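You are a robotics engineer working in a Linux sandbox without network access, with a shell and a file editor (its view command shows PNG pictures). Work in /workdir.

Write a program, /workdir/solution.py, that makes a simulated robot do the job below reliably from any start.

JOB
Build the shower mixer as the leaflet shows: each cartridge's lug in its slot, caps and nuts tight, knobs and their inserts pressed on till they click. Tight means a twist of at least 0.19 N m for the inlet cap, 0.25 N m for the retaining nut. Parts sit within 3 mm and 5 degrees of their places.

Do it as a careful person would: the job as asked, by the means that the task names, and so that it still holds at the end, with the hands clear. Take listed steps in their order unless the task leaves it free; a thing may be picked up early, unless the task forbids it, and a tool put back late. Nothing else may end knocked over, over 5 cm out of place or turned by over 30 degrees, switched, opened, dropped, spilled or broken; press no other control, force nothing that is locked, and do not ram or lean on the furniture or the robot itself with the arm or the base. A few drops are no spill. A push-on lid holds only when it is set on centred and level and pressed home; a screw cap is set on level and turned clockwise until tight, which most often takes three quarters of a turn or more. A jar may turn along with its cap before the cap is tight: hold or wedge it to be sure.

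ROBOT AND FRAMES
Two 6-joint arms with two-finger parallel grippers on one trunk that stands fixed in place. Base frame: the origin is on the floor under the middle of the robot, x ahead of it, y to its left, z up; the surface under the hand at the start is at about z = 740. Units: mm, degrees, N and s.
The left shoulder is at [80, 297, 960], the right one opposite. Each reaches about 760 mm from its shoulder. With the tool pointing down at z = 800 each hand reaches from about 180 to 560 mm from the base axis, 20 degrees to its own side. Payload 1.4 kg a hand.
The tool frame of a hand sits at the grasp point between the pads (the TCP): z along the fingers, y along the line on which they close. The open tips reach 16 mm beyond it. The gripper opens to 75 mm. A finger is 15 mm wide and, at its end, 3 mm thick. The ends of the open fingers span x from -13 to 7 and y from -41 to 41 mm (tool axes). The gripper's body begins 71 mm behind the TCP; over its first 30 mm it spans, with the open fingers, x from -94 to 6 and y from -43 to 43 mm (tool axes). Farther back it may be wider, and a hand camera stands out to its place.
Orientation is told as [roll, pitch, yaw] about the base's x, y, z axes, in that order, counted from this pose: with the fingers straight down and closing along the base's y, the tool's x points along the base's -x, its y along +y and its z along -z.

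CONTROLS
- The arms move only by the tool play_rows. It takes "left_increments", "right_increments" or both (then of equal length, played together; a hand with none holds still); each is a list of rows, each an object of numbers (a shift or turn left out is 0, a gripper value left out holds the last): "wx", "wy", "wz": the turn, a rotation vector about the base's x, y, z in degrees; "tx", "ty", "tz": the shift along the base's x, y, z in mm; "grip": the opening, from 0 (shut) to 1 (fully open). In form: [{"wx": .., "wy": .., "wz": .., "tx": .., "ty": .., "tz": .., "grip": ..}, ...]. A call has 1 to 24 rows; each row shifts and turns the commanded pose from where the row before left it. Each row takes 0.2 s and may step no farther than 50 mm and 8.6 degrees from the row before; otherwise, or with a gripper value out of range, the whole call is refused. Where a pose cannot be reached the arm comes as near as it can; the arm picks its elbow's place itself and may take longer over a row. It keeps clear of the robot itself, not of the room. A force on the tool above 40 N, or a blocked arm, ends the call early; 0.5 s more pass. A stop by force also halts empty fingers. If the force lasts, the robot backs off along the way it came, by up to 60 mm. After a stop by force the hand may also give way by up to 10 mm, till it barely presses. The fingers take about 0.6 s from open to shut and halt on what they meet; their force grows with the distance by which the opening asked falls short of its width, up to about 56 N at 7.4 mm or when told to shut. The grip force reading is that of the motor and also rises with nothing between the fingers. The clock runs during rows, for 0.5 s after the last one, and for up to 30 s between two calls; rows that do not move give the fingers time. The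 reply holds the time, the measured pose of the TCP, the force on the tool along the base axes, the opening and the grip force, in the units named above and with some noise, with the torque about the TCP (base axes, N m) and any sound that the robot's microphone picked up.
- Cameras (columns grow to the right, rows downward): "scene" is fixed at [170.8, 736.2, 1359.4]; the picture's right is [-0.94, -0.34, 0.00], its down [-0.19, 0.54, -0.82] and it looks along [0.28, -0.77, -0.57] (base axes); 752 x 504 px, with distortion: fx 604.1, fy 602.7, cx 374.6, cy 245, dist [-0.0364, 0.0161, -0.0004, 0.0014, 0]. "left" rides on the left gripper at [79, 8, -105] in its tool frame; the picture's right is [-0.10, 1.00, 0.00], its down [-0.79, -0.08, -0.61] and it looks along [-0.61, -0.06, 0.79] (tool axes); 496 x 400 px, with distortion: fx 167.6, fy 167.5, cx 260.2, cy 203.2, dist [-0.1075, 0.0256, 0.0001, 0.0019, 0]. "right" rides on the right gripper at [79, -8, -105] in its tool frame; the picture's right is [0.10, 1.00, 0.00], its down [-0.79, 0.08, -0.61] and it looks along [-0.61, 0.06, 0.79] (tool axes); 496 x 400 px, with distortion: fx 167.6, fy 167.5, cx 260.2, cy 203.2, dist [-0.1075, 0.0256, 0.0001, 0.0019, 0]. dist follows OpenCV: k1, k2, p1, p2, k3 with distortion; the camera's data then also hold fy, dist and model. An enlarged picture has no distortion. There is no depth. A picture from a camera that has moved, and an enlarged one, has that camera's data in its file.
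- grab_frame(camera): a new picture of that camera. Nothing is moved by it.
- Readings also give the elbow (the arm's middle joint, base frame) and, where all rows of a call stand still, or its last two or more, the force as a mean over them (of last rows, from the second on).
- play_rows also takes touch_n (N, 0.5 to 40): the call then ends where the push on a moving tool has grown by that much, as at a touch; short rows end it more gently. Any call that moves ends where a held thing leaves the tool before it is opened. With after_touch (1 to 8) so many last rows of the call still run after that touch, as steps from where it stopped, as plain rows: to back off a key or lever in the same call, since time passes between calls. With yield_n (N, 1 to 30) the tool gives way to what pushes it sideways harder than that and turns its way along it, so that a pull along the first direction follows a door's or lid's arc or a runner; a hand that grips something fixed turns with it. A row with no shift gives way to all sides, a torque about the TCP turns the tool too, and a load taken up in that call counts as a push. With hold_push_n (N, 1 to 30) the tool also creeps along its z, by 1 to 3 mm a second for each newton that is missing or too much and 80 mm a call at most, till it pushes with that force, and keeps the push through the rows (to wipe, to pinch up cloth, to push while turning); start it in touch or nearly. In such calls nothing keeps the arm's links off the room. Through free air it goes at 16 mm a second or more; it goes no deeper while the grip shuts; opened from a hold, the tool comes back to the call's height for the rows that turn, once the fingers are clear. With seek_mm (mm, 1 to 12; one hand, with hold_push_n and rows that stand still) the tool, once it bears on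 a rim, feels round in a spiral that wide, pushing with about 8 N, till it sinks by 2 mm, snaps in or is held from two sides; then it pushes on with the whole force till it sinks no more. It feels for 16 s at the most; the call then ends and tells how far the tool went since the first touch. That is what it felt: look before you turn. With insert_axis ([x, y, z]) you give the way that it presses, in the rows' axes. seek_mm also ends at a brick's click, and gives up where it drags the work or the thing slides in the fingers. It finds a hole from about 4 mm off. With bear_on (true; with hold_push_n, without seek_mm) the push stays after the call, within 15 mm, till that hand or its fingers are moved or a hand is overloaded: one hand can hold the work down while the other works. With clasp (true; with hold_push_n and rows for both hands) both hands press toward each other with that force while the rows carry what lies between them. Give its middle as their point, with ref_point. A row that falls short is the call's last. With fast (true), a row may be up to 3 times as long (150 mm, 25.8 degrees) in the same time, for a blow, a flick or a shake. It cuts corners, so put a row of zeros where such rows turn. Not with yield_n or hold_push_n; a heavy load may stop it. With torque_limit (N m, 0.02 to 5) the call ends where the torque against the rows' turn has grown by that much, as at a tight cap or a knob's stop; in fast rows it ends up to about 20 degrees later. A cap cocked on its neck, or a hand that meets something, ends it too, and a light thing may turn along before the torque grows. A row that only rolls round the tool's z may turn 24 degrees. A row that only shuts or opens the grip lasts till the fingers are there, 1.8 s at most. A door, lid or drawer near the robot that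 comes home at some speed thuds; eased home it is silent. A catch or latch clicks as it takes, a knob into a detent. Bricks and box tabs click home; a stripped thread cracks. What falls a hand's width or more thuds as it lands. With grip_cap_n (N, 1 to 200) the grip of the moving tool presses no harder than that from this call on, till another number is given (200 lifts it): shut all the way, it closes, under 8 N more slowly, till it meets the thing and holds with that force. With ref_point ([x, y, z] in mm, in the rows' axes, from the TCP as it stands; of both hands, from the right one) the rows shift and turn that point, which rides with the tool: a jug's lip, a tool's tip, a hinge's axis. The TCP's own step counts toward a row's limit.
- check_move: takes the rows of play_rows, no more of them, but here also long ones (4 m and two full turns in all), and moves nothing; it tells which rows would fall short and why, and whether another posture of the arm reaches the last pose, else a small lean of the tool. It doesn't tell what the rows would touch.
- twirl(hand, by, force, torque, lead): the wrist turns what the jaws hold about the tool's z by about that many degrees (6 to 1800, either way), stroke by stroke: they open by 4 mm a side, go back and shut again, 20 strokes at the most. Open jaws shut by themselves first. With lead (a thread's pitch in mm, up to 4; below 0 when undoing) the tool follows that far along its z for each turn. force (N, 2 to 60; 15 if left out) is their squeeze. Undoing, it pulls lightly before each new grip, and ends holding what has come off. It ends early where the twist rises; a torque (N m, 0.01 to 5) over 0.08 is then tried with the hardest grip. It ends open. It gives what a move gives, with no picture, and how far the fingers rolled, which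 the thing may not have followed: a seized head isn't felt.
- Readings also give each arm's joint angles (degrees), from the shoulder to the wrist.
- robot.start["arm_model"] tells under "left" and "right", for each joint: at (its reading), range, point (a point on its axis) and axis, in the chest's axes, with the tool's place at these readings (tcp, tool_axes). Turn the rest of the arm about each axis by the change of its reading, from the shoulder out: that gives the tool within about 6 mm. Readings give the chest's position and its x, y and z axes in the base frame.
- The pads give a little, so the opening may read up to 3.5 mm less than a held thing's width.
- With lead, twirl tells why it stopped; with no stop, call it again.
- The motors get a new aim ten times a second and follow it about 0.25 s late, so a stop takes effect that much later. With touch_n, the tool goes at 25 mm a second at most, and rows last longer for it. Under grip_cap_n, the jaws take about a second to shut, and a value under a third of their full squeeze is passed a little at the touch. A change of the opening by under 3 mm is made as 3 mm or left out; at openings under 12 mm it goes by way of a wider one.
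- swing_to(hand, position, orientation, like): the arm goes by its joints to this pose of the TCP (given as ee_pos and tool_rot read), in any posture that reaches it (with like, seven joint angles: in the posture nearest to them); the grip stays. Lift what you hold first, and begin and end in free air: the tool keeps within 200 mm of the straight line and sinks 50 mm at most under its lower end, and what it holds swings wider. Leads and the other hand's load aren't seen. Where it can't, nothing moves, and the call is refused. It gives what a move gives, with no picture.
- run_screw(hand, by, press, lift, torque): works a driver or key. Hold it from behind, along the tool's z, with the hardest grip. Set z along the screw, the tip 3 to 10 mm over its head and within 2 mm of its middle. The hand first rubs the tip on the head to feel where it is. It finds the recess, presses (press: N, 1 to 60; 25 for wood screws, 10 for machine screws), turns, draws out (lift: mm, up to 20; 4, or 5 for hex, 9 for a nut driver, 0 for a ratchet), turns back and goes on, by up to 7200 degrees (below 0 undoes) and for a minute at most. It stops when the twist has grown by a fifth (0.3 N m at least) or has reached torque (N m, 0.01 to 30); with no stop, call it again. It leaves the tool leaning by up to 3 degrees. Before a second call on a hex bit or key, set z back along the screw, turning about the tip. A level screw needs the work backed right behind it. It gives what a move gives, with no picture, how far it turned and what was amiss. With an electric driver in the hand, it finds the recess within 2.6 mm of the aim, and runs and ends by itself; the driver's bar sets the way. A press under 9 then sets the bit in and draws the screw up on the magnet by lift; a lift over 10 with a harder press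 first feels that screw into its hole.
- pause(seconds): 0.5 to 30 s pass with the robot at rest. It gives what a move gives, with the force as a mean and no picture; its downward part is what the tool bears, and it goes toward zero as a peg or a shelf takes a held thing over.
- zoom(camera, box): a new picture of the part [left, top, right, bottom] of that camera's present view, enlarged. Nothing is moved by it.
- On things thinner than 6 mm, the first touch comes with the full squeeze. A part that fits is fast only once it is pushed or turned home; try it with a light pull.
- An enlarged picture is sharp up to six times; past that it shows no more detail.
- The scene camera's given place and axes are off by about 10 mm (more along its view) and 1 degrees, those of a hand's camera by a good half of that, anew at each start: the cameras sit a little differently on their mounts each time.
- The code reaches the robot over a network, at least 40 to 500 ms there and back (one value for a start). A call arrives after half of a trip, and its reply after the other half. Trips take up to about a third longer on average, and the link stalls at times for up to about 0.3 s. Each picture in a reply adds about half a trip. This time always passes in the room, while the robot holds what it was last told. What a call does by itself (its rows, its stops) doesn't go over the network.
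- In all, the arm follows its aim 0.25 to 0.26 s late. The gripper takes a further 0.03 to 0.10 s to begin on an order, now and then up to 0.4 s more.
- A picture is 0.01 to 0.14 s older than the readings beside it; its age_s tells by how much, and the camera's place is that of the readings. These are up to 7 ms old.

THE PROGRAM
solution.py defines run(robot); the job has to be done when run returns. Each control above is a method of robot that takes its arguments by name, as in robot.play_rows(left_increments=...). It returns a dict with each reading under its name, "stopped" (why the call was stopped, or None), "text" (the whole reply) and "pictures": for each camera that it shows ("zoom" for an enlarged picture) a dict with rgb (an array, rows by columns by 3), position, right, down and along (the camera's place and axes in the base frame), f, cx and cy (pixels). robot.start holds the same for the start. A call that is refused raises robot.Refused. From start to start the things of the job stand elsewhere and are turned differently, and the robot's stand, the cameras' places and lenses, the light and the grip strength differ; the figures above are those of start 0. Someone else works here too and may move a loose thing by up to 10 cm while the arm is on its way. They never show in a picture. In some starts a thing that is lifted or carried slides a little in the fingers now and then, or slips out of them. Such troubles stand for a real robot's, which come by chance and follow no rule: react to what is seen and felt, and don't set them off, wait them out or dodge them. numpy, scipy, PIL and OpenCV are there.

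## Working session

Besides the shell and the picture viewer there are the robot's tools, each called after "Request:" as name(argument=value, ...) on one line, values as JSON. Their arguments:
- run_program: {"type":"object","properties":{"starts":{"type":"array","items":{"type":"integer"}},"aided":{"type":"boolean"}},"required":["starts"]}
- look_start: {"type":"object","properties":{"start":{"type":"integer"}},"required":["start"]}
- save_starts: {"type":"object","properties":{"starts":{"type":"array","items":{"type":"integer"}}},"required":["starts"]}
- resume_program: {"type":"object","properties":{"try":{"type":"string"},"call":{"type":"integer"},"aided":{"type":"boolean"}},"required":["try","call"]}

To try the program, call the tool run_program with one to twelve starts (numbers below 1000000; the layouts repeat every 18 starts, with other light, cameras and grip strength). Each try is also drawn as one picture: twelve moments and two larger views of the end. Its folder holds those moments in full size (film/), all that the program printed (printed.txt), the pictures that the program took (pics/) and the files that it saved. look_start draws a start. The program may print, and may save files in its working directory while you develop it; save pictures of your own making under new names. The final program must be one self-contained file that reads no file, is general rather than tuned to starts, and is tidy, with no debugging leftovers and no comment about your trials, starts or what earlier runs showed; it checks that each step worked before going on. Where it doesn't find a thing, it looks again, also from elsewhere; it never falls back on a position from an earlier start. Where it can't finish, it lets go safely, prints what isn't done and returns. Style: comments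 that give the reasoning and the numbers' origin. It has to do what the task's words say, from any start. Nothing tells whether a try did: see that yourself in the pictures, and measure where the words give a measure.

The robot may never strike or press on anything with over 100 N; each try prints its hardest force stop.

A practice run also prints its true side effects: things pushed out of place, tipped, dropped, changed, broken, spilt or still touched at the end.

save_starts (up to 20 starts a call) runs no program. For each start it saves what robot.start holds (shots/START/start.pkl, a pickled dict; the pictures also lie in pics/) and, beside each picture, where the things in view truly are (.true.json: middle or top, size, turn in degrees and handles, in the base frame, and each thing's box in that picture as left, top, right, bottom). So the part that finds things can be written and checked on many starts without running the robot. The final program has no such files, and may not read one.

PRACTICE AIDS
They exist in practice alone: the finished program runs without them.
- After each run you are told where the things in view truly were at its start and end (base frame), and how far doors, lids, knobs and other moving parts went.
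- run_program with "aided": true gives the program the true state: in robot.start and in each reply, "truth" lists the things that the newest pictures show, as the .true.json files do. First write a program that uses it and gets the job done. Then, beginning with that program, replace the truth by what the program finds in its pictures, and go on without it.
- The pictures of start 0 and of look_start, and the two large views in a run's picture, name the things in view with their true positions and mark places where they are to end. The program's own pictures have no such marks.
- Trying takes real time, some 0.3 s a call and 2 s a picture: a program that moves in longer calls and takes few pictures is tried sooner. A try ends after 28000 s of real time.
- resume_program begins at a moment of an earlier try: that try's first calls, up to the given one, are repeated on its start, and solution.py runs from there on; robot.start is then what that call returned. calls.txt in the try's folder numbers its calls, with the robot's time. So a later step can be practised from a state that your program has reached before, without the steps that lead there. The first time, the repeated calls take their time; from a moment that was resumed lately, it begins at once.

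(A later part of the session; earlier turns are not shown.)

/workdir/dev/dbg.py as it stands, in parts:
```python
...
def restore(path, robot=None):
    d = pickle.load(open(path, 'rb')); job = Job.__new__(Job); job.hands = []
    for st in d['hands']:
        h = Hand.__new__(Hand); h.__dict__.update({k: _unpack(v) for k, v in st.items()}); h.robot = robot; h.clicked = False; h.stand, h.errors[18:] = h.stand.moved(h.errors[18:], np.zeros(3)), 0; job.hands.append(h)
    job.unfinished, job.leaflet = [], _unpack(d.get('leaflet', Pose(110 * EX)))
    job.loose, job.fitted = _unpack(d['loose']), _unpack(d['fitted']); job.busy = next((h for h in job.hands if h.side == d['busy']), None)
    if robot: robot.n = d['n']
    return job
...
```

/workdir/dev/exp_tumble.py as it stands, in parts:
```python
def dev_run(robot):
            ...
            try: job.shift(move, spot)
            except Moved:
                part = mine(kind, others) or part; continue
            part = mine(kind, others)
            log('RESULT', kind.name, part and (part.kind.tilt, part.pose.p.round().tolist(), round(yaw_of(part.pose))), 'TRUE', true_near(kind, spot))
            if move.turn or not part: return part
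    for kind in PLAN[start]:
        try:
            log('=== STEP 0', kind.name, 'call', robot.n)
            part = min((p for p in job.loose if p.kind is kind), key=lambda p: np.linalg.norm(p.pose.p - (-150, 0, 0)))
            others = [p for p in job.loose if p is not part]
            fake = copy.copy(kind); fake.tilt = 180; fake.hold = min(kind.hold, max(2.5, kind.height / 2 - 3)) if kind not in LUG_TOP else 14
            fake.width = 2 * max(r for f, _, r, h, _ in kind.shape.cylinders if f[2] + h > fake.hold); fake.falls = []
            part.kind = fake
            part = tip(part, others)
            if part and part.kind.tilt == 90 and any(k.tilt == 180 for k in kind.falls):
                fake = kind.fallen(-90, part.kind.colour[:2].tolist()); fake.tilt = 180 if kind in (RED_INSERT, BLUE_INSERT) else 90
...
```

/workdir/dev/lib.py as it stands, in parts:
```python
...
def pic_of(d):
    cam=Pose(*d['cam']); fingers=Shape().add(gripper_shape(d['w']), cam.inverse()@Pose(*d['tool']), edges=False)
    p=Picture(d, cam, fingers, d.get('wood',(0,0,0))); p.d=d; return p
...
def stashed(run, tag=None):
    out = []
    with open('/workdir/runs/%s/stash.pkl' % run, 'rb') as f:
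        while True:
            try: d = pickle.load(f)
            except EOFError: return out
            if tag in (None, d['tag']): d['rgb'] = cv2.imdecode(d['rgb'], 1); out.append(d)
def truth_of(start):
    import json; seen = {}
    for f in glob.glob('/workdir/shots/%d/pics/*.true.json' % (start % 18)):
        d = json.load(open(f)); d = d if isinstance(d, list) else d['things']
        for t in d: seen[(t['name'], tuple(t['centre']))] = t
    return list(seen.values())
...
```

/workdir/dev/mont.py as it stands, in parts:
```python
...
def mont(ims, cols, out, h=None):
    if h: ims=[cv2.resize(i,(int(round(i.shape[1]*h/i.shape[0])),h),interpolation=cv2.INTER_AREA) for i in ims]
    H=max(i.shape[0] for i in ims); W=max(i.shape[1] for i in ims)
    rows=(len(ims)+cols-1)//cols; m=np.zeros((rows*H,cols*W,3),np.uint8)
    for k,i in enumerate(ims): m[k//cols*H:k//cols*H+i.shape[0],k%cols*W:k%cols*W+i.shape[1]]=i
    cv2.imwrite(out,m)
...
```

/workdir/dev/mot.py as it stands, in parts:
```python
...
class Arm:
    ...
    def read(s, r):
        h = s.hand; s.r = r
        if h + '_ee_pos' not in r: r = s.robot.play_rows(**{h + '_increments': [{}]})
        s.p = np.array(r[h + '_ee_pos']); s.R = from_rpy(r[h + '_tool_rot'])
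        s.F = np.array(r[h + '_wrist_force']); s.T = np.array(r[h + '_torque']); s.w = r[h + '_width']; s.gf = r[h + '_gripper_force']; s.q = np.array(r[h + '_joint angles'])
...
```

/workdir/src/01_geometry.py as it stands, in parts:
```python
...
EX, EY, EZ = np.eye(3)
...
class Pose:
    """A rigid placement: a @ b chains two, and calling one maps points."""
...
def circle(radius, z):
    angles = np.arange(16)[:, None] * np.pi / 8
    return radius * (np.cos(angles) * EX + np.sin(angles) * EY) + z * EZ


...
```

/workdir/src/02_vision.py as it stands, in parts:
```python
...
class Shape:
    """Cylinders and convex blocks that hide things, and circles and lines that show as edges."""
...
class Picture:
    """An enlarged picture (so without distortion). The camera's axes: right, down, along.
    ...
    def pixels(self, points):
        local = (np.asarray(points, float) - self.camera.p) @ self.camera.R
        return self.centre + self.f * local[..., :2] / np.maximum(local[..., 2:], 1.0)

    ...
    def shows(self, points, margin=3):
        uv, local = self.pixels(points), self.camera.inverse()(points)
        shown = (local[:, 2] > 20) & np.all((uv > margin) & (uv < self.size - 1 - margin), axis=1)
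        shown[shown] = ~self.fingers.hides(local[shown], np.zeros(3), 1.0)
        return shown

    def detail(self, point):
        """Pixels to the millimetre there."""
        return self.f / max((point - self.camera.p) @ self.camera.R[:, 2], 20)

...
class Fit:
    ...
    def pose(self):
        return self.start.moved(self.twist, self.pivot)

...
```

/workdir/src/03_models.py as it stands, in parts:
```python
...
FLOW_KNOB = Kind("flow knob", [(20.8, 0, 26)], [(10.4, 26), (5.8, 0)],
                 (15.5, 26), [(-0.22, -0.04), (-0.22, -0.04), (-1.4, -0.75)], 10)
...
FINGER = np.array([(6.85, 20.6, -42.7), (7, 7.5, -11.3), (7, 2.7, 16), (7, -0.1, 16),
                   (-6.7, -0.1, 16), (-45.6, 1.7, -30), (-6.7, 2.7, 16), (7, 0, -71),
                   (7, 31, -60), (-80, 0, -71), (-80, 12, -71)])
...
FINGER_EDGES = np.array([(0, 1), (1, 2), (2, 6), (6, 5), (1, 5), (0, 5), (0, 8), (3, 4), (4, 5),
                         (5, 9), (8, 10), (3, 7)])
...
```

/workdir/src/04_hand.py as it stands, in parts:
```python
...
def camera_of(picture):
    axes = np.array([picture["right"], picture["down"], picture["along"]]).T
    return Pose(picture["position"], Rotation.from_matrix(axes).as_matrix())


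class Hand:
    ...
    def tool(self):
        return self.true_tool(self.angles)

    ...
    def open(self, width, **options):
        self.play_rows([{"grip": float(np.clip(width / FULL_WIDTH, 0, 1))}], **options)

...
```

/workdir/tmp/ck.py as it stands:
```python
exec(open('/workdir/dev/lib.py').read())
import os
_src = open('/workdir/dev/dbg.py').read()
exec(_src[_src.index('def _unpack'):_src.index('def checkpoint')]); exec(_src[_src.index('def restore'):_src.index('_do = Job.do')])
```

Request:
run_program(starts=[0], aided=true)

```text
start 0: the program ran to its end; ended at 39 s after 17 calls; force stops 0; side effects: none; picture: runs/070_start0/film.png
truly, at the start (base frame, mm): check valve middle [393.0, 251.0, 748.0], turned -77.0 degrees; inlet filter middle [314.0, 142.0, 747.0], turned 10.0 degrees; check valve middle [501.0, -183.0, 748.0], turned 107.0 degrees; inlet filter middle [382.0, -52.0, 747.0], turned -11.0 degrees; thermostatic cartridge middle [360.0, 203.0, 780.0], turned -5.0 degrees; trim sleeve middle [585.0, 321.0, 761.0], turned -146.0 degrees; diverter cartridge middle [639.0, 24.0, 774.0], turned 0.0 degrees; trim sleeve middle [640.0, -227.0, 761.0], turned -32.0 degrees; temperature stop ring middle [632.0, 219.0, 745.0], turned 90.0 degrees; face plate middle [450.0, 52.0, 744.0], turned 90.0 degrees; inlet cap middle [353.0, -111.0, 750.0], turned -145.0 degrees; inlet cap middle [370.0, -6.0, 750.0], turned -165.0 degrees; retaining nut middle [566.0, 241.0, 746.0], turned -91.0 degrees; temperature knob middle [469.0, 274.0, 756.0], turned 125.0 degrees; knob insert middle [370.0, 306.0, 748.0], turned 172.0 degrees; retaining nut middle [344.0, -197.0, 746.0], turned 71.0 degrees
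truly, at the end (base frame, mm): check valve middle [393.0, 251.0, 748.0], turned -77.0 degrees; inlet filter middle [314.0, 142.0, 747.0], turned 10.0 degrees; check valve middle [501.0, -183.0, 748.0], turned 107.0 degrees; inlet filter middle [382.0, -52.0, 747.0], turned -11.0 degrees; thermostatic cartridge middle [360.0, 203.0, 780.0], turned -5.0 degrees; trim sleeve middle [585.0, 321.0, 761.0], turned -146.0 degrees; diverter cartridge middle [639.0, 24.0, 774.0], turned 0.0 degrees; trim sleeve middle [640.0, -227.0, 761.0], turned -32.0 degrees; temperature stop ring middle [632.0, 219.0, 745.0], turned 90.0 degrees; face plate middle [450.0, 52.0, 744.0], turned 90.0 degrees; inlet cap middle [353.0, -111.0, 750.0], turned -145.0 degrees; inlet cap middle [370.0, -6.0, 750.0], turned -165.0 degrees; retaining nut middle [566.0, 241.0, 746.0], turned -91.0 degrees; temperature knob middle [469.0, 274.0, 756.0], turned 125.0 degrees; knob insert middle [370.0, 306.0, 748.0], turned 172.0 degrees; retaining nut middle [344.0, -197.0, 746.0], turned 71.0 degrees
```

```bash
cd /workdir; cat > tmp/t72.py <<'EOF'
exec(open('/workdir/tmp/ck.py').read())
ims=[]
for d,p,R,w in pickle.load(open('runs/070_start0/hand.pkl','rb')):
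    pic=Picture(d,camera_of(d),Shape()); tool=Pose(p,R)
    im=np.ascontiguousarray(d['rgb'][:,:,::-1]); im=(255*(im/255.)**0.55).astype(np.uint8)
    for side in (1,-1):
        c=(FINGER+EY*w/2)*(1,side,1)
        for a,b in FINGER_EDGES:
            u=pic.pixels(tool(c[[a,b]])).astype(int); cv2.line(im,tuple(map(int,u[0])),tuple(map(int,u[1])),(255,255,0),1,cv2.LINE_AA)
    for u in pic.pixels(tool(np.array([(-94,-43,-71),(-94,43,-71),(6,43,-71),(6,-43,-71)],float))): cv2.circle(im,tuple(map(int,u)),3,(0,255,0),-1)
    for u in pic.pixels(tool(np.array([(-84,-51,-52),(-84,51,-52)],float))): cv2.circle(im,tuple(map(int,u)),3,(0,0,255),-1)
    ims.append(im)
mont(ims,2,'tmp/m.png',h=440)
EOF
python3 tmp/t72.py
```

```text
(no output)
```

View /workdir/tmp/m.png

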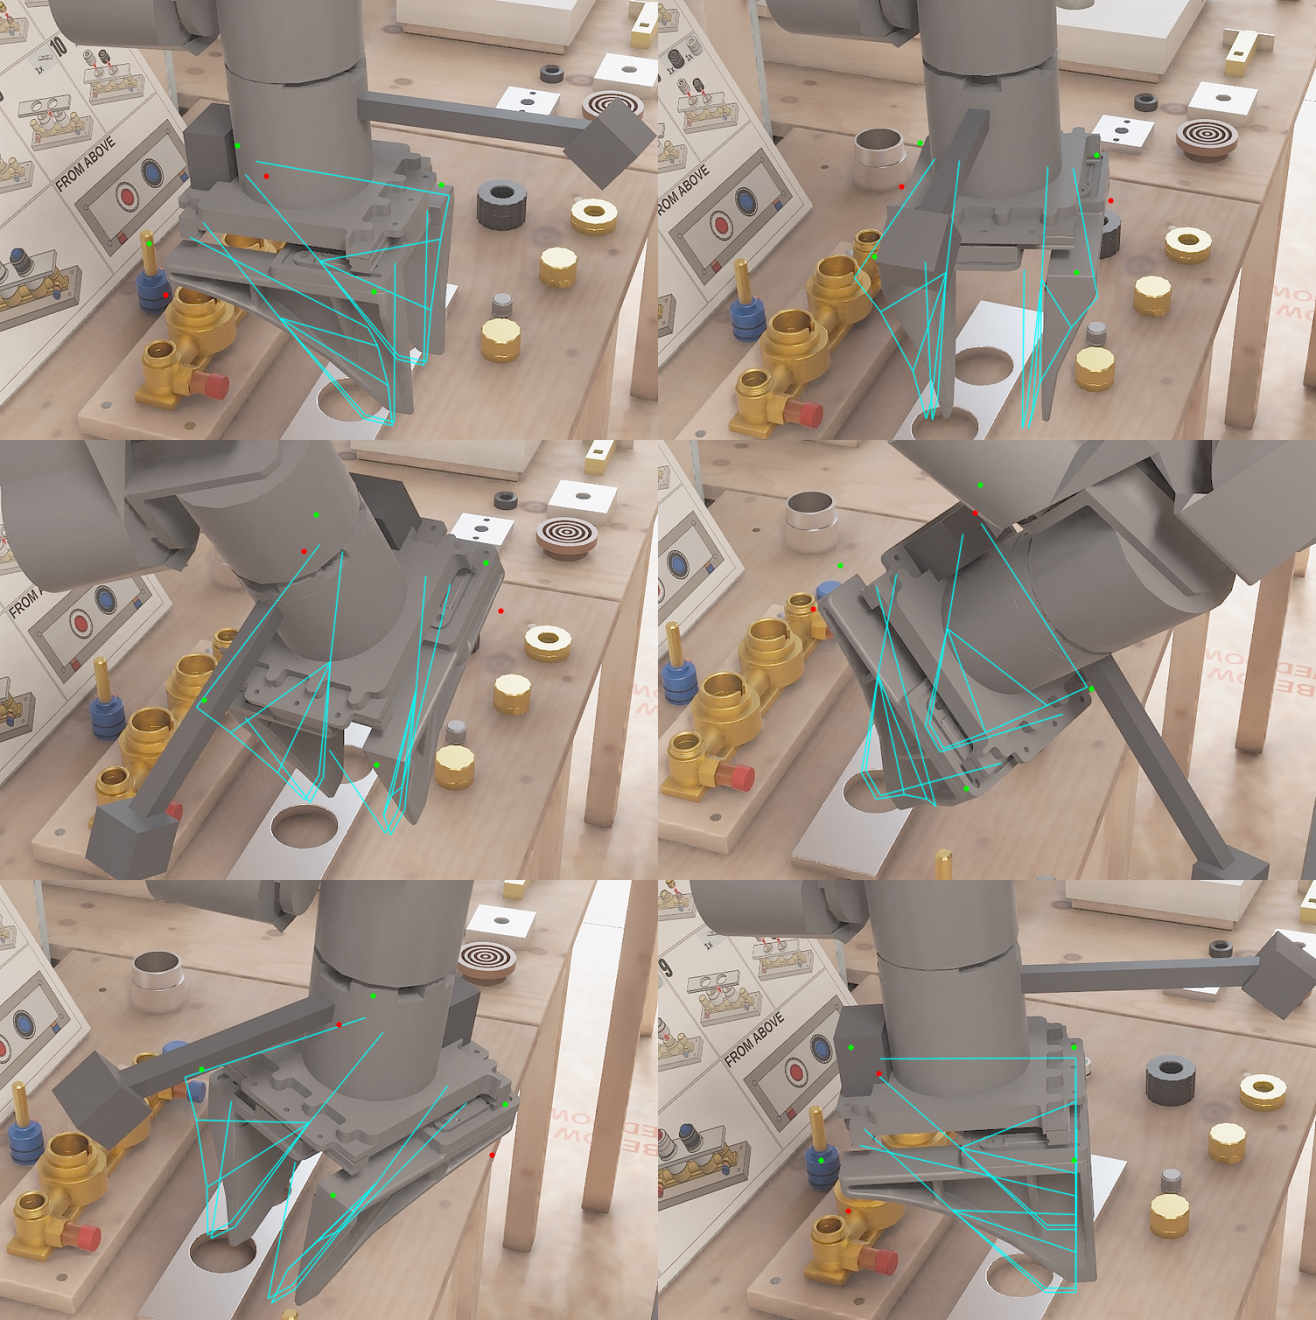

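```bash
cd /workdir; for r in 28 31 32 24 26; do echo "## $r"; grep -a -E '=== STEP|PICK|SHIFT|CLEAR|MOVED|anew|gone|TROUBLE|UNSTEER|POOR|TWIST|binds|found' runs/069_start$r/log.txt | sed -E 's/ cpu.*//; s/=== STEP/=S/' | cut -c1-110 | awk '/^=S/{printf "\n%s |", $0; next} /^PICK/{printf " PICK %s %s %s %s st%s;", $(NF-4),$(NF-3),$(NF-2),$(NF-1),$NF; next} {printf " %s;", $0}' | cut -c1-420; echo; done
```

```text
## 28
 found [('face plate', 0, 0.66, [-119.0, 23.0, 0.0]), ('trim sleeve', 0, 0.7, [27.0, 247.0, 0.0]), ('thermostat;
=S 0 check valve call 50 time 57.2 | PICK right 35 50.74 28.0 st0.94;
=S 1 check valve call 97 time 146.1 | PICK right 44 33.68 9.86 st4.79;
=S 2 inlet filter call 136 time 205.1 | PICK right 35 48.97 28.4 st1.02;  binds 14.3;
=S 3 inlet filter call 205 time 296.6 | PICK right 30 6.46 9.95 st0.74;  binds 14.3;  binds 14.3;
=S 4 inlet cap call 247 time 354.6 | PICK right 35 23.67 28.37 st0.57;
=S 5 inlet cap call 350 time 552.5 | PICK right 30 -20.23 9.94 st0.21; TROUBLE the right arm was stopped on its way T ; found [('inlet cap', 90, 0.64, [-161.0, -299.0, 0.0])] missing []; SHIFT inlet cap 90 [-161.3, -298.81, 0.0] right 30 0 -1.96 -55.74 27.05 [-215.0, -270.0, 0.0]; SHIFT inlet cap 90 [-214.79, -271.78, 0.0] right -26 70 -55.59 46.18 0.55 [-125.0, 225.0, 0.0];   seen anew inlet cap 0 0.68 [-124.33, 223
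=S 6 thermostatic cartridge call 564 time 890.0 | PICK right 35 39.23 23.14 st0.72; TROUBLE something is in the way of the right hand T ;   seen anew thermostatic cartridge 90 0.63 [-48.51, 195.93, 0.0] -143.47; SHIFT thermostatic cartridge 90 [-48.51, 195.93, 0.0] right 44 -70 36.53 -55.78 1.7 [-215.0, -270.0, 0.0];   seen anew thermostatic cartridge 0 0.66 [-192.71, -288.17, 0.0] -0.0; PICK right 30 -17.7 23.11 st0
=S 7 diverter cartridge call 736 time 1150.3 | PICK right 30 -2.45 15.9 st0.07;
=S 8 retaining nut call 814 time 1267.5 | PICK right 30 47.68 23.12 st0.4;
=S 9 retaining nut call 956 time 1509.9 | PICK right 35 3.97 15.89 st0.97;
=S 10 temperature stop ring call 1069 time 1718.0 | PICK right 30 36.38 23.12 st0.37;
=S 11 trim sleeve call 1113 time 1776.6 | PICK left 44 -15.67 -34.65 st2.47; TROUBLE the trim sleeve has slipped out of the fingers T ; found [('trim sleeve', 0, 0.71, [26.0, 248.0, 0.0])] missing []; PICK left 44 -15.76 -34.83 st2.54;
=S 12 trim sleeve call 1202 time 1920.3 | PICK right 30 -13.53 15.91 st0.09;
=S 13 face plate call 1242 time 1978.4 | PICK right 30 -2.71 -0.0 st3.4;
=S 14 temperature knob call 1344 time 2117.1 | PICK right 35 56.18 23.14 st0.39;
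=S 15 flow knob call 1406 time 2192.5 | PICK right 30 -0.48 15.9 st0.11;
=S 16 red knob insert call 1441 time 2245.1 | PICK right 44 45.16 23.14 st3.69;
=S 17 blue knob insert call 1499 time 2336.0 | PICK right 30 2.71 15.91 st1.18;

## 31
 found [('face plate', 0, 0.69, [-128.0, 50.0, 0.0]), ('diverter cartridge', 0, 0.73, [-223.0, -253.0, 0.0]), (;
=S 0 check valve call 50 time 62.9 | PICK left 30 -49.13 -17.57 st0.58;
=S 1 check valve call 103 time 161.8 | PICK right 30 27.22 25.49 st0.66;
=S 2 inlet filter call 149 time 230.5 | PICK left 30 -9.68 -17.75 st0.82;
=S 3 inlet filter call 203 time 303.6 | PICK right 30 23.67 25.91 st0.73;  binds 14.3;
=S 4 inlet cap call 247 time 371.3 | PICK left 30 -33.93 -17.82 st0.22;   seen anew inlet cap 0 0.72 [-211.32, -9.31, 0.0] 0.0; MOVED; PICK left 30 -42.2 -17.91 st0.24;
=S 5 inlet cap call 372 time 609.9 | PICK right 30 40.0 26.14 st0.28;
=S 6 thermostatic cartridge call 474 time 819.0 | SHIFT retaining nut 0 [68.63, -42.59, 0.0] right 40 0 7.61 46.97 5.23 [-225.0, -45.0, 0.0]; PICK left 30 4.6 -23.61 st0.13;
=S 7 diverter cartridge call 581 time 1004.0 | PICK right 35 16.92 31.09 st0.43;
=S 8 retaining nut call 669 time 1160.8 | PICK left 30 -10.67 -23.57 st0.33; TROUBLE the retaining nut is not between the fingers T ;
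=S 9 retaining nut call 817 time 1433.8 | PICK right 35 46.77 31.03 st0.63;
=S 10 temperature stop ring call 956 time 1688.5 | PICK left 30 -6.08 -23.6 st0.3;
=S 11 trim sleeve call 990 time 1744.6 | PICK left 30 -3.93 -23.62 st0.21;
=S 12 trim sleeve call 1031 time 1800.3 | PICK right 35 15.5 31.06 st0.46;
=S 13 face plate call 1086 time 1877.9 | PICK left 30 -5.39 0.0 st3.99;
=S 14 temperature knob call 1121 time 1936.1 | PICK left 40 11.6 -23.64 st1.91;
=S 15 flow knob call 1165 time 2006.8 | PICK right 35 12.03 31.04 st0.48; TROUBLE the right arm was stopped on its way T ; found [('flow knob', 0, 0.71, [-76.0, -241.0, 0.0])] missing []; PICK right 35 12.94 31.06 st0.49;
=S 16 red knob insert call 1263 time 2166.1 | PICK left 30 -0.06 -23.64 st1.13;
=S 17 blue knob insert call 1303 time 2231.9 | PICK right 35 13.86 31.05 st1.25;

## 32
 found [('face plate', 0, 0.67, [-119.0, 2.0, 0.0]), ('thermostatic cartridge', 0, 0.72, [-225.0, 281.0, 0.0]),;
=S 0 check valve call 50 time 68.3 | PICK left 30 -41.71 -30.38 st0.59;
=S 1 check valve call 100 time 168.4 | PICK right 30 44.39 17.27 st0.55;
=S 2 inlet filter call 145 time 239.2 | PICK left 30 -49.06 -30.93 st0.63;   seen anew inlet filter 0 0.68 [-198.37, 173.5, 0.0] -0.0; MOVED; PICK left 30 -37.16 -30.99 st0.65;  binds 14.2;  binds 14.3;  binds 13.8;
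=S 3 inlet filter call 209 time 343.2 | PICK right 30 -8.84 17.86 st0.68;
=S 4 inlet cap call 326 time 546.3 | PICK left 30 -59.9 -31.1 st0.26;
=S 5 inlet cap call 451 time 796.9 | PICK right 30 53.44 17.93 st1.07;
=S 6 thermostatic cartridge call 564 time 1025.6 | PICK right 30 65.89 31.39 st0.23;
=S 7 diverter cartridge call 628 time 1124.0 | PICK right 30 0.05 24.16 st0.01;
=S 8 retaining nut call 722 time 1260.8 | PICK left 30 -21.13 -35.99 st0.34;
=S 9 retaining nut call 847 time 1508.8 | PICK right 30 -4.36 24.13 st0.37;
=S 10 temperature stop ring call 959 time 1741.8 | PICK left 35 11.66 -36.03 st1.28;
=S 11 trim sleeve call 1122 time 1970.2 | PICK left 30 -22.65 -36.07 st0.18;
=S 12 trim sleeve call 1217 time 2101.5 | PICK right 30 5.31 24.12 st0.04;
=S 13 face plate call 1293 time 2206.4 | PICK right 30 -3.04 0.0 st4.86;
=S 14 temperature knob call 1349 time 2290.6 | PICK left 30 -22.73 -36.05 st0.8;
=S 15 flow knob call 1398 time 2372.8 | PICK right 25 -48.7 24.07 st1.56;   gone? flow knob 0.32 [-238.4, -307.67, 0.0];   gone? flow knob 0.33 [-238.4, -307.67, 0.0];   gone? flow knob 0.34 [-238.4, -307.67, 0.0];   gone? flow knob 0.27 [-238.4, -307.67, 0.0];   gone? flow knob 0.18 [-238.4, -307.67, 0.0];   gone? flow knob 0.3 [-238.4, -307.67, 0.0];   seen anew flow knob 180 0.65 [-237.51, -311.07, 0.0] 0.0; MOVED
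=S 16 red knob insert call 1503 time 2580.7 | PICK right 30 61.73 31.48 st1.25;
=S 17 blue knob insert call 1557 time 2672.8 | PICK left 40 -68.69 -41.75 st2.16;

## 24
 found [('face plate', 0, 0.66, [-120.0, -1.0, 0.0]), ('thermostatic cartridge', 0, 0.73, [-66.0, 223.0, 0.0]),;
=S 0 check valve call 49 time 57.1 | PICK left 25 -65.39 -13.58 st1.26;
=S 1 check valve call 90 time 140.7 | PICK right 30 23.54 31.44 st0.67;
=S 2 inlet filter call 127 time 194.3 | PICK left 30 2.62 -14.05 st0.74;
=S 3 inlet filter call 171 time 253.2 | PICK left 30 -63.59 -33.37 st0.72;  binds 14.2;
=S 4 inlet cap call 225 time 319.8 | PICK left 30 -44.41 -13.86 st0.25;
=S 5 inlet cap call 331 time 525.8 | PICK right 30 15.87 32.09 st0.33;
=S 6 thermostatic cartridge call 436 time 730.6 | SHIFT diverter cartridge 0 [65.82, 122.99, 0.0] left 30 0 -9.18 -47.7 0.07 [-120.0, -165.0, 0.0]; PICK left 30 2.21 -20.41 st0.03;
=S 7 diverter cartridge call 525 time 872.9 | PICK left 30 -47.65 -28.02 st0.06;
=S 8 retaining nut call 596 time 965.0 | PICK left 30 14.48 -20.37 st0.29;
=S 9 retaining nut call 722 time 1191.3 | PICK left 30 -53.89 -28.01 st0.33;
=S 10 temperature stop ring call 833 time 1398.7 | PICK left 25 -35.99 -20.36 st0.82;
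=S 11 trim sleeve call 876 time 1455.9 | PICK left 30 -32.71 -20.37 st0.21;
=S 12 trim sleeve call 916 time 1510.1 | PICK left 30 -59.73 -28.02 st0.13; TROUBLE the left arm was stopped on its way T ; found [('trim sleeve', 0, 0.72, [-214.0, -272.0, 0.0])] missing []; PICK left 30 -62.79 -28.02 st0.09;
=S 13 face plate call 995 time 1654.3 | PICK left 30 -0.01 -0.0 st3.41;
=S 14 temperature knob call 1033 time 1704.6 | PICK left 35 30.99 -20.39 st0.86;
=S 15 flow knob call 1075 time 1764.2 | PICK right 35 19.58 36.83 st0.53;
=S 16 red knob insert call 1121 time 1827.5 | PICK left 30 2.23 -20.41 st0.98;
=S 17 blue knob insert call 1157 time 1883.2 | PICK right 35 12.09 36.75 st1.33;

## 26
 found [('face plate', 0, 0.67, [-158.0, -46.0, 0.0]), ('diverter cartridge', 0, 0.72, [60.0, -202.0, 0.0]), (';
=S 0 check valve call 50 time 68.1 | PICK left 30 -23.45 -19.0 st0.95;   seen anew check valve 0 0.78 [-106.25, 142.26, 0.0] 0.0; MOVED; PICK left 30 -17.46 -19.12 st1.06;
=S 1 check valve call 112 time 193.3 | PICK right 30 57.41 27.83 st0.63;  TWIST [-0.19, 0.9, -1.32] beyond -1.22 [0.6, -0.2, 0.4] 0.37 T ;
=S 2 inlet filter call 161 time 272.2 | PICK left 30 -9.36 -19.18 st0.65;  binds 14.4;
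=S 3 inlet filter call 211 time 347.2 | PICK right 30 23.67 28.15 st0.7;  binds 14.0;
=S 4 inlet cap call 253 time 416.3 | PICK left 30 -65.14 -19.24 st0.29;
=S 5 inlet cap call 361 time 640.2 | PICK right 30 10.12 28.28 st0.22;
=S 6 thermostatic cartridge call 479 time 877.3 | PICK left 35 -28.3 -25.3 st0.47;
=S 7 diverter cartridge call 546 time 988.6 | PICK right 30 14.81 33.46 st0.12;
=S 8 retaining nut call 648 time 1156.8 | PICK left 30 -0.44 -25.44 st0.37;    UNSTEERED [-3.66, -0.25, -3.12] 0.96;
=S 9 retaining nut call 852 time 1508.0 | PICK left 30 -54.45 -32.57 st0.42;
=S 10 temperature stop ring call 988 time 1769.8 | PICK left 30 -32.17 -25.62 st0.35;
=S 11 trim sleeve call 1029 time 1833.9 | PICK right 35 70.14 39.38 st0.76;
=S 12 trim sleeve call 1067 time 1900.6 | PICK right 30 22.99 33.3 st0.18;
=S 13 face plate call 1109 time 1965.6 | PICK left 30 -10.65 -0.0 st3.78;
=S 14 temperature knob call 1151 time 2035.2 | PICK left 30 -4.5 -25.74 st0.04;
=S 15 flow knob call 1205 time 2119.7 | PICK right 30 11.24 33.29 st0.13;
=S 16 red knob insert call 1248 time 2191.9 | PICK left 30 -24.65 -25.71 st1.02;
=S 17 blue knob insert call 1280 time 2250.2 | PICK left 30 -66.06 -32.76 st1.0;
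```

```bash
cd /workdir; awk '/=== STEP 6/,/=== STEP 7/' runs/069_start28/log.txt | head -24 | cut -c1-170; echo; awk '/=== STEP 15/,/=== STEP 16/' runs/069_start32/log.txt | grep -v -E 'steered|hold|fix' | cut -c1-170
```

```text
=== STEP 6 thermostatic cartridge call 564 time 890.0 cpu 59.17
PICK thermostatic cartridge [-45.43, 201.39, 0.0] right 35 39.23 23.14 0.72
 see thermostatic cartridge 0.66 [2.18, 1.47, -1.28, 0.12, -0.03, -0.01]
    [s44]
 see thermostatic cartridge 0.65 [-0.47, 0.04, 0.17, 0.18, 0.18, -0.01]
    [s45]
   steered 1 [-1.18, 0.08, -1.42] 0.14
   steered 6 [-0.49, 0.23, 0.73] 0.23
 down [0.44, -0.23, -0.76, 0.02, -0.22, -0.05] [0.0, 0.3, -0.1]
 shut 9.1 57.6
 hold 0.34 0.37 [2.01, 0.21, -6.47, -0.01, 0.02, 0.01] 8.8
 fix right 0.6 1287 [1.7, -3.75, 1.88, -0.1, -0.15, -0.4]
 hold 0.38 0.44 [8.93, -0.09, 3.8, -1.52, -17.13, 0.49] 8.8
    [s46]
    [s47]
TROUBLE something is in the way of the right hand T 
 hold 0.25 0.66 [-8.9, -0.1, 14.6, 1.45, -15.36, -0.08] 9.1
    [s48]
   steered 8 [-0.04, 1.62, 0.09] 0.32
 put -1.31 32.29 [-2.4, -1.9, 1.2]
  seen anew thermostatic cartridge 90 0.63 [-48.51, 195.93, 0.0] -143.47
    [s49]
 fix right 0.65 1486 [-1.38, 0.26, -0.43, 0.18, 0.59, 0.0]
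 inspect 0.27 [-6.08, -1.66, 5.21] 3.69 T 

=== STEP 15 flow knob call 1398 time 2372.8 cpu 119.52
PICK flow knob [-238.4, -307.67, 0.0] right 25 -48.7 24.07 1.56
  gone? flow knob 0.32 [-238.4, -307.67, 0.0]
  gone? flow knob 0.33 [-238.4, -307.67, 0.0]
  gone? flow knob 0.34 [-238.4, -307.67, 0.0]
  gone? flow knob 0.27 [-238.4, -307.67, 0.0]
  gone? flow knob 0.18 [-238.4, -307.67, 0.0]
  gone? flow knob 0.3 [-238.4, -307.67, 0.0]
  seen anew flow knob 180 0.65 [-237.51, -311.07, 0.0] 0.0
    [s132]
MOVED
SHIFT flow knob 180 [-237.51, -311.07, 0.0] right 44 -80 -57.44 101.02 7.94 [-215.0, -30.0, 0.0]
 see flow knob 0.66 [-1.17, 1.3, 2.83, -0.21, 0.72, 0.15]
    [s133]
 see flow knob 0.68 [-0.98, -0.08, -0.15, 0.08, 0.89, 0.22]
    [s134]
 down [0.25, 0.06, 0.54, -0.3, 1.35, 0.21] [0.4, -0.6, -0.6]
 shut 40.8 51.2
 put -1.9 79.13 [0.1, -1.4, 1.3]
  seen anew flow knob 90 0.62 [-215.64, -17.46, 0.0] 99.9
    [s135]
SHIFT flow knob 90 [-215.64, -17.46, 0.0] left 44 -70 -80.1 29.05 2.89 [-215.0, 75.0, 0.0]
 see flow knob 0.68 [-3.52, -1.3, 0.81, -0.12, -0.0, -0.15]
    [s136]
 see flow knob 0.6 [-1.2, 1.05, -0.29, 0.1, 0.08, -0.19]
    [s137]
 down [-0.36, -0.18, 0.74, 0.29, 0.41, 0.01] [-0.2, 0.1, 0.2]
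 shut 40.7 51.6
 put -1.99 69.85 [-0.1, 0.5, -0.1]
  seen anew flow knob 0 0.68 [-207.72, 73.03, 0.0] -0.0
    [s138]
PICK flow knob [-207.72, 73.03, 0.0] right 30 51.7 24.19 0.05
 see flow knob 0.68 [-2.58, 8.04, -1.45, -0.57, -0.07, 0.07]
    [s139]
 see flow knob 0.61 [-0.74, -1.11, -0.67, -0.88, -0.25, 0.07]
    [s140]
 down [0.28, 0.36, 0.5, -0.47, 0.87, 0.43] [-0.7, -0.1, 0.4]
 shut 40.7 50.8
    [s141]
 host 0.73 [-0.53, 0.1, -0.15, -0.27, -0.74, -0.0] [-1.86, -37.39, 106.37]
    [s142]
 hover [1.63, -0.36, 0.0] 4.68 0.66
    [s143]
 hover [1.1, 0.5, 0.0] 4.74 0.45
 swept [1.96, -0.41, 95.31] [0.05, 0.86, 0.18, -0.07, 0.01, 0.12] T 
 SET flow knob 0 [2.08, 0.23, -9.34] beyond -6.49 [0.2, 0.2, -0.4] 0.27 T 
 WIG [3.11, 0.7, -13.12] beyond -9.02 [-1.1, 0.3, 0.8] 0.42 T 
   TEXT 1498 heard: snap
 push 16 [2.56, 1.3, 91.4] [-0.2, 0.9, -0.4] True 40.7 T 
 inspect 0.7 [-0.23, 0.17, -0.6] 1.13 T 
    [s144]
=== STEP 16 red knob insert call 1503 time 2580.7 cpu 163.95
```

```bash
cd /workdir; cat > dev/ends.py <<'EOF'
import sys,glob,cv2,numpy as np
sys.path.insert(0,'/workdir/dev'); from mont import mont
import re
ims=[]
for r in sorted(glob.glob('/workdir/runs/%s_start*'%sys.argv[1])):
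    f=sorted(glob.glob(r+'/s[0-9]*.jpg'))[-1]; im=cv2.imread(f); cv2.putText(im,r.split('_')[-1],(4,52),0,.9,(0,255,255),2); ims.append(im)
mont(ims,4,'/workdir/tmp/m.png',h=260)
EOF
python3 dev/ends.py 069; ls runs/069_start32 runs/069_start32/film | head -40 | tr '\n' ' '
```

```text
runs/069_start32: calls.txt ck0.pkl ck1.pkl ck10.pkl ck11.pkl ck12.pkl ck13.pkl ck14.pkl ck15.pkl ck16.pkl ck17.pkl ck2.pkl ck3.pkl ck4.pkl ck5.pkl ck6.pkl ck7.pkl ck8.pkl ck9.pkl film film.png log.txt pics printed.txt s001.jpg s002.jpg s003.jpg s004.jpg s005.jpg s006.jpg s007.jpg s008.jpg s009.jpg s010.jpg s011.jpg s012.jpg s013.jpg s014.jpg s015.jpg 
```

View /workdir/tmp/m.png

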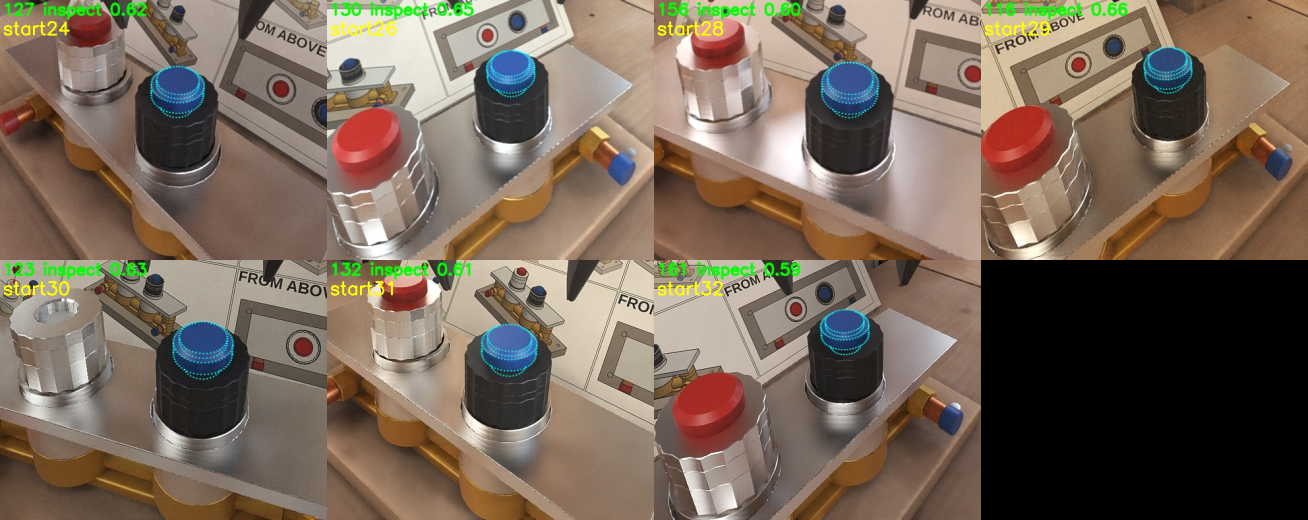

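```bash
cd /workdir; cat > tmp/t73.py <<'EOF'
exec(open('/workdir/tmp/ck.py').read())
for s in range(18):
    T=truth_of(s); print(s,len(T),[(t['name'],t['centre'],t['tilt']) for t in T if t.get('tilt',0)>3 and 'leaf' not in t['name']], [t['centre'] for t in T if t['name']=='flow knob'])
ims=[]
for k in (0,3,6,7,8,9,10,11,12,13,14,15):
    job=restore('/workdir/runs/069_start32/ck%d.pkl'%k); print(k,[p.pose.p for p in job.loose if p.kind is FLOW_KNOB])
job=restore('/workdir/runs/069_start32/ck0.pkl'); fk=[p for p in job.loose if p.kind is FLOW_KNOB][0]
for d in stashed('069_start32'):
    p=pic_of(d)
    if p.shows(fk.pose.p[None]+13*EZ,20)[0]:
        c=p.pixels(fk.pose.p[None]+13*EZ)[0]; r=int(40*p.detail(fk.pose.p))
        im=p.rgb[max(0,int(c[1])-r):int(c[1])+r, max(0,int(c[0])-r):int(c[0])+r,::-1]
        im=cv2.resize(np.ascontiguousarray(im).astype(np.uint8),(220,220),interpolation=cv2.INTER_CUBIC); im=cv2.rotate((255*(im/255.)**.5).astype(np.uint8),cv2.ROTATE_180)
        cv2.putText(im,d['tag'],(4,16),0,.5,(0,255,0),1); ims.append(im)
ims=ims[:6]
for n in (44,45,46,47,48): ims.append(cv2.imread('runs/069_start28/s%03d.jpg'%n))
mont(ims,4,'tmp/m.png',h=260)
EOF
python3 tmp/t73.py
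```

```text
0 16 [] []
1 16 [] []
2 16 [] []
3 16 [] []
4 16 [] []
5 16 [] []
6 16 [] []
7 16 [] []
8 16 [] []
9 16 [] []
10 16 [] []
11 16 [] []
12 16 [] []
13 16 [] []
14 16 [] []
15 16 [] []
16 16 [] []
17 16 [] []
0 [array([-238.4 , -307.67,    0.  ])]
3 [array([-238.4 , -307.67,    0.  ])]
6 [array([-238.4 , -307.67,    0.  ])]
7 [array([-238.4 , -307.67,    0.  ])]
8 [array([-238.4 , -307.67,    0.  ])]
9 [array([-238.4 , -307.67,    0.  ])]
10 [array([-238.4 , -307.67,    0.  ])]
11 [array([-238.4 , -307.67,    0.  ])]
12 [array([-238.4 , -307.67,    0.  ])]
13 [array([-238.4 , -307.67,    0.  ])]
14 [array([-238.4 , -307.67,    0.  ])]
15 [array([-238.4 , -307.67,    0.  ])]
```

View /workdir/tmp/m.png

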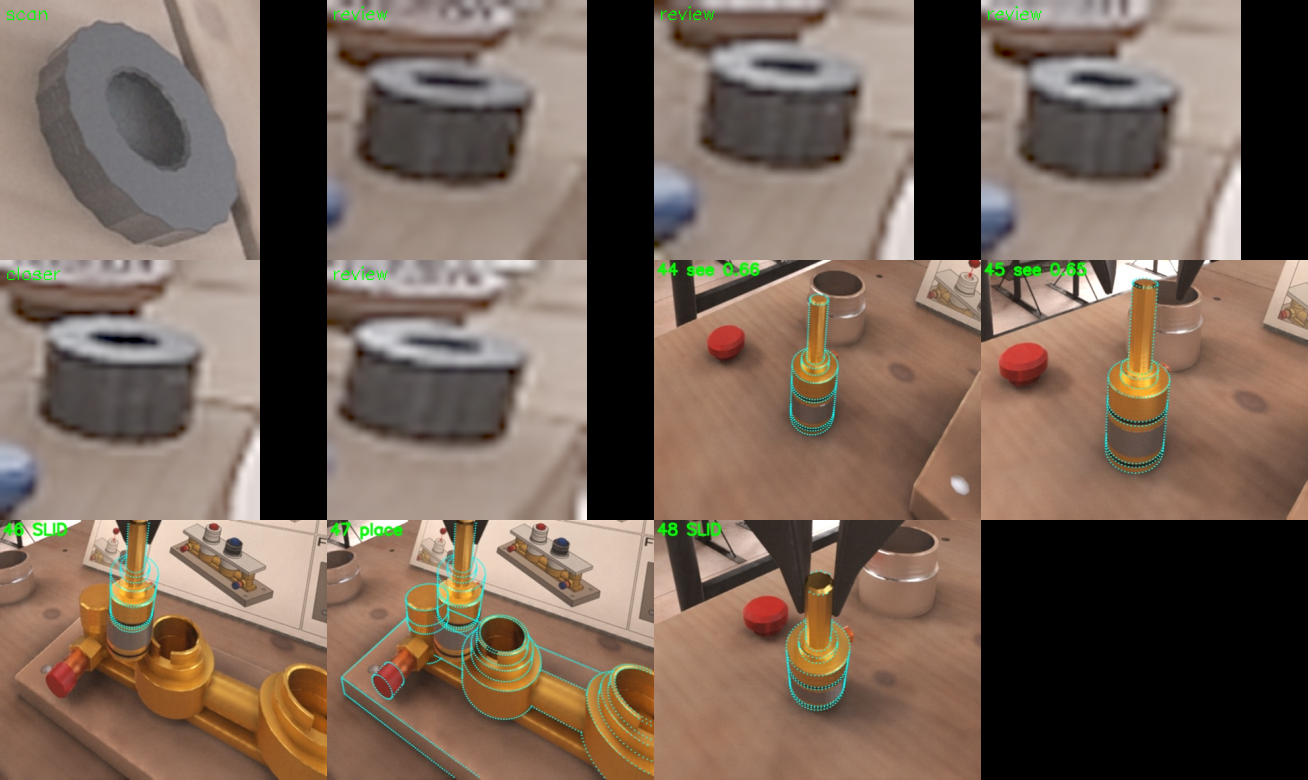

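```bash
cd /workdir; f() { awk "/=== STEP $2 /,/=== STEP $(($2+1)) /" runs/069_start$1/log.txt | grep -v -E '^ +\[s|   steered| hold| fix| see | hover|STOP|TEXT' | cut -c1-${3:-150}; echo; }; f 26 8 | grep -v stroke; f 31 8 | awk '!/stroke/ || ++n>14'; f 32 10; f 32 11; f 28 13
```

```text
=== STEP 8 retaining nut call 648 time 1156.8 cpu 74.7
PICK retaining nut [84.44, 250.49, 0.0] left 30 -0.44 -25.44 0.37
 down [-0.61, -0.58, -0.49, 0.14, 0.06, -0.3] [-1.5, 0.2, 0.2]
 shut 36.7 57.7
   UNSTEERED [-3.66, -0.25, -3.12] 0.96
 swept [3.85, -2.43, 63.09] [0.05, 1.9, 0.77, -1.49, -0.08, 0.15] T 
 SET retaining nut 0 [3.9, -2.07, 1.62] beyond 3.38 [-2.7, 1.8, 4.2] 1.72 T 
 WIG [4.3, -0.7, 1.76] beyond 3.71 [-2.5, 1.1, 2.3] 1.73 T 
 swept [-0.39, 0.88, 60.67] [-0.03, 1.88, 0.14, -0.69, -0.27, 0.08] T 
 SET retaining nut 0 [-0.08, 0.12, -1.2] beyond -1.06 [-4.1, 2.0, 3.7] 1.13 T 
 WIG [0.03, 0.71, -1.17] beyond -0.99 [-0.9, 0.6, 2.6] 1.17 T 
 started [0.52, 1.51, 61.31] T 
 inspect 0.69 [0.02, 0.09, 5.11] 0.59 T 
TURN left 30 24.54 -75.46
 inspect 0.68 [-0.12, 0.43, 0.8] 0.36 T 
=== STEP 9 retaining nut call 852 time 1508.0 cpu 84.06

=== STEP 8 retaining nut call 669 time 1160.8 cpu 67.45
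PICK retaining nut [-211.64, 202.48, 0.0] left 30 -10.67 -23.57 0.33
 down [-0.11, -0.75, 0.63, 0.37, 1.32, -0.18] [-0.5, -0.3, -0.2]
 shut 36.7 54.1
 swept [-0.09, 0.08, 61.1] [0.02, 1.63, 0.67, -1.52, -0.17, -0.11] T 
 SET retaining nut 0 [-0.09, 0.32, -1.15] beyond -1.02 [-3.9, 1.4, 2.7] 0.98 T 
 WIG [0.11, 0.28, -0.72] beyond -0.56 [-0.7, 0.7, 3.0] 1.06 T 
 started [0.43, 1.72, 61.77] T 
 inspect 0.73 [-0.05, 0.25, 4.94] 0.33 T 
TURN left 30 26.45 -73.55
TROUBLE the retaining nut is not between the fingers T 
 inspect 0.71 [0.19, 0.37, 3.5] 0.45 T 
TURN left 30 26.46 -73.54
 inspect 0.73 [-0.19, 0.5, 0.79] 0.27 T 
=== STEP 9 retaining nut call 817 time 1433.8 cpu 74.19

=== STEP 10 temperature stop ring call 959 time 1741.8 cpu 85.77
PICK temperature stop ring [139.2, 277.26, 0.0] left 35 11.66 -36.03 1.28
 down [0.03, 0.59, 0.22, 0.09, 1.03, -0.01] [-0.2, -0.5, 0.5]
 shut 22.4 51.5
 host 0.41 [0.97, -1.96, 0.22, -0.85, 0.67, -0.0] [0.31, 36.05, 105.75]
 swept [-0.63, 1.25, 104.53] [-0.11, 2.07, 0.46, -1.82, 0.02, 0.0] T 
 SET temperature stop ring 0 [0.88, 1.18, 3.39] beyond 3.42 [-3.9, 2.1, 5.1] 0.87 T 
 WIG [-0.56, 2.26, 2.89] beyond 2.32 [-2.3, 1.1, 2.5] 1.08 T 
 swept [-1.58, 0.63, 104.18] [-0.12, 1.85, 0.83, -2.08, -0.07, 0.07] T 
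 SET temperature stop ring 0 [-0.01, 0.72, 2.99] beyond 2.66 [-3.7, 2.5, 4.1] 1.36 T 
 WIG [-1.27, 1.36, 2.66] beyond 1.79 [-3.2, 2.1, 2.7] 1.81 T 
 swept [-0.2, 1.23, 104.29] [-0.18, 1.97, 0.65, -2.03, 0.25, 0.38] T 
 SET temperature stop ring 0.8 [1.44, 1.33, 3.43] beyond 3.71 [-3.2, 1.8, 5.0] 1.32 T 
 WIG [0.05, 1.89, 3.03] beyond 2.73 [-3.0, 0.6, 5.2] 1.45 T 
 swept [-0.78, 0.63, 105.18] [-0.08, 2.01, 0.66, -1.99, -0.37, 0.11] T 
 SET temperature stop ring -0.8 [0.77, -0.09, 3.81] beyond 3.74 [-3.4, 2.3, 3.9] 0.9 T 
 WIG [-0.07, -0.03, 3.85] beyond 3.4 [-1.4, 0.9, 4.5] 1.31 T 
 swept [-1.42, 1.86, 91.71] [-0.05, 0.79, 0.12, -0.53, 0.1, 0.02] T 
 SET temperature stop ring 1.6 [0.4, 1.15, -9.87] beyond -8.55 [0.3, -0.5, 0.3] 1.47 T 
 WIG [-1.16, 1.0, -17.7] beyond -16.22 [-1.7, 0.2, -0.1] 2.14 T 
 lowered [-1.82, 37.48, 72.27] [0.6, -0.1, 0.0]
 inspect 0.76 [-0.33, 0.45, 2.2] 1.56 T 
=== STEP 11 trim sleeve call 1122 time 1970.2 cpu 96.19

=== STEP 11 trim sleeve call 1122 time 1970.2 cpu 96.19
PICK trim sleeve [-26.9, 187.81, 0.0] left 30 -22.65 -36.07 0.18
 down [0.81, 0.03, 1.12, 0.06, 0.91, -0.58] [0.3, -0.2, -0.1]
 shut 43.9 51.1
 swept [1.73, 0.41, 70.2] [0.02, 1.98, 0.8, -1.2, -0.17, 0.26] T 
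 SET trim sleeve 0 [3.21, 0.65, 4.88] beyond 5.81 [-2.5, 1.7, 3.8] 0.23 T 
 swept [5.87, -1.41, 70.18] [0.18, 1.8, 0.82, -0.61, -0.26, 0.02] T 
 SET trim sleeve 0 [7.53, -0.28, 5.33] beyond 8.87 [-2.7, 2.0, 2.8] 0.72 T 
 swept [-1.79, -0.16, 55.88] [0.02, 1.1, -0.6, -0.31, 0.29, -0.01] T 
 SET trim sleeve 0.8 [-0.3, -0.35, -9.84] beyond -7.66 [-1.4, 1.2, 0.3] 1.26 T 
 WIG [-2.19, -1.08, -16.5] beyond -13.95 [-0.9, -0.2, -0.2] 1.7 T 
 lowered [-1.48, 38.08, 50.75] [2.2, -0.9, -0.5]
 inspect 0.74 [-0.79, 0.33, 1.67] 0.56 T 
=== STEP 12 trim sleeve call 1217 time 2101.5 cpu 105.27

=== STEP 13 face plate call 1242 time 1978.4 cpu 139.06
PICK face plate [-117.6, 26.61, 0.0] right 30 -2.71 -0.0 3.4
 down [0.9, 0.4, 0.84, -0.73, 0.64, -0.32] [-0.7, -1.4, -0.1]
 shut 26.5 58.5
 host 0.69 [0.22, -0.19, -0.15, 0.09, 0.12, 0.0] [0.14, 36.83, 91.03]
 host 0.71 [0.06, 0.3, -0.06, 0.31, -0.65, 0.0] [-1.17, -36.84, 91.44]
 swept [3.3, 0.35, 88.04] [0.03, 1.8, 0.03, -0.28, -0.22, -0.04] T 
 SET face plate 0 [3.16, 0.21, 0.67] beyond 2.3 [-1.3, -0.6, 1.8] 0.6 T 
 WIG [3.59, 0.59, 0.85] beyond 2.69 [-0.8, -0.1, 1.9] 0.58 T 
 swept [3.21, 0.6, 88.6] [-0.03, 1.71, 0.45, -0.26, -0.23, -0.05] T 
 SET face plate 0 [3.1, 0.2, 0.48] beyond 2.13 [-3.3, -1.2, 1.0] 0.56 T 
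 WIG [3.47, 0.51, 1.06] beyond 2.82 [0.2, 0.3, 2.7] 0.48 T 
 swept [3.14, 0.31, 88.2] [-0.07, 1.73, 0.41, -0.34, 0.2, 0.02] T 
 SET face plate 0.8 [3.16, 0.23, 0.48] beyond 2.14 [-1.9, -1.1, -0.1] 0.71 T 
 WIG [3.44, 0.37, 0.63] beyond 2.41 [-2.9, -0.8, 0.3] 0.65 T 
 swept [5.73, -1.28, 89.86] [0.01, 1.68, 0.61, -0.13, -0.0, 0.05] T 
 SET face plate -0.8 [5.44, -1.4, 1.72] beyond 4.44 [0.8, 0.1, 1.0] 0.16 T 
 WIG [6.33, -1.34, 2.1] beyond 5.24 [-1.1, -1.0, -0.7] 0.23 T 
 swept [5.74, 2.82, 89.96] [-0.08, 1.74, 0.8, -0.34, -0.1, -0.02] T 
 SET face plate 1.6 [5.51, 2.95, 1.73] beyond 4.5 [-0.8, 0.1, 2.1] 0.23 T 
 WIG [6.09, 2.77, 2.14] beyond 5.16 [-2.3, -0.9, -0.2] 0.22 T 
 swept [2.53, -0.88, 86.4] [-0.07, 1.6, 0.27, -0.26, 0.07, 0.21] T 
 SET face plate -1.6 [2.25, -1.07, -1.61] beyond -0.09 [-1.5, -1.3, -0.2] 0.17 T 
 WIG [2.98, -0.94, -1.27] beyond 0.6 [-2.1, 0.2, 1.0] 0.2 T 
 inspect 0.69 [1.58, 0.78, 0.7] 1.39 T 
=== STEP 14 temperature knob call 1344 time 2117.1 cpu 147.87
```

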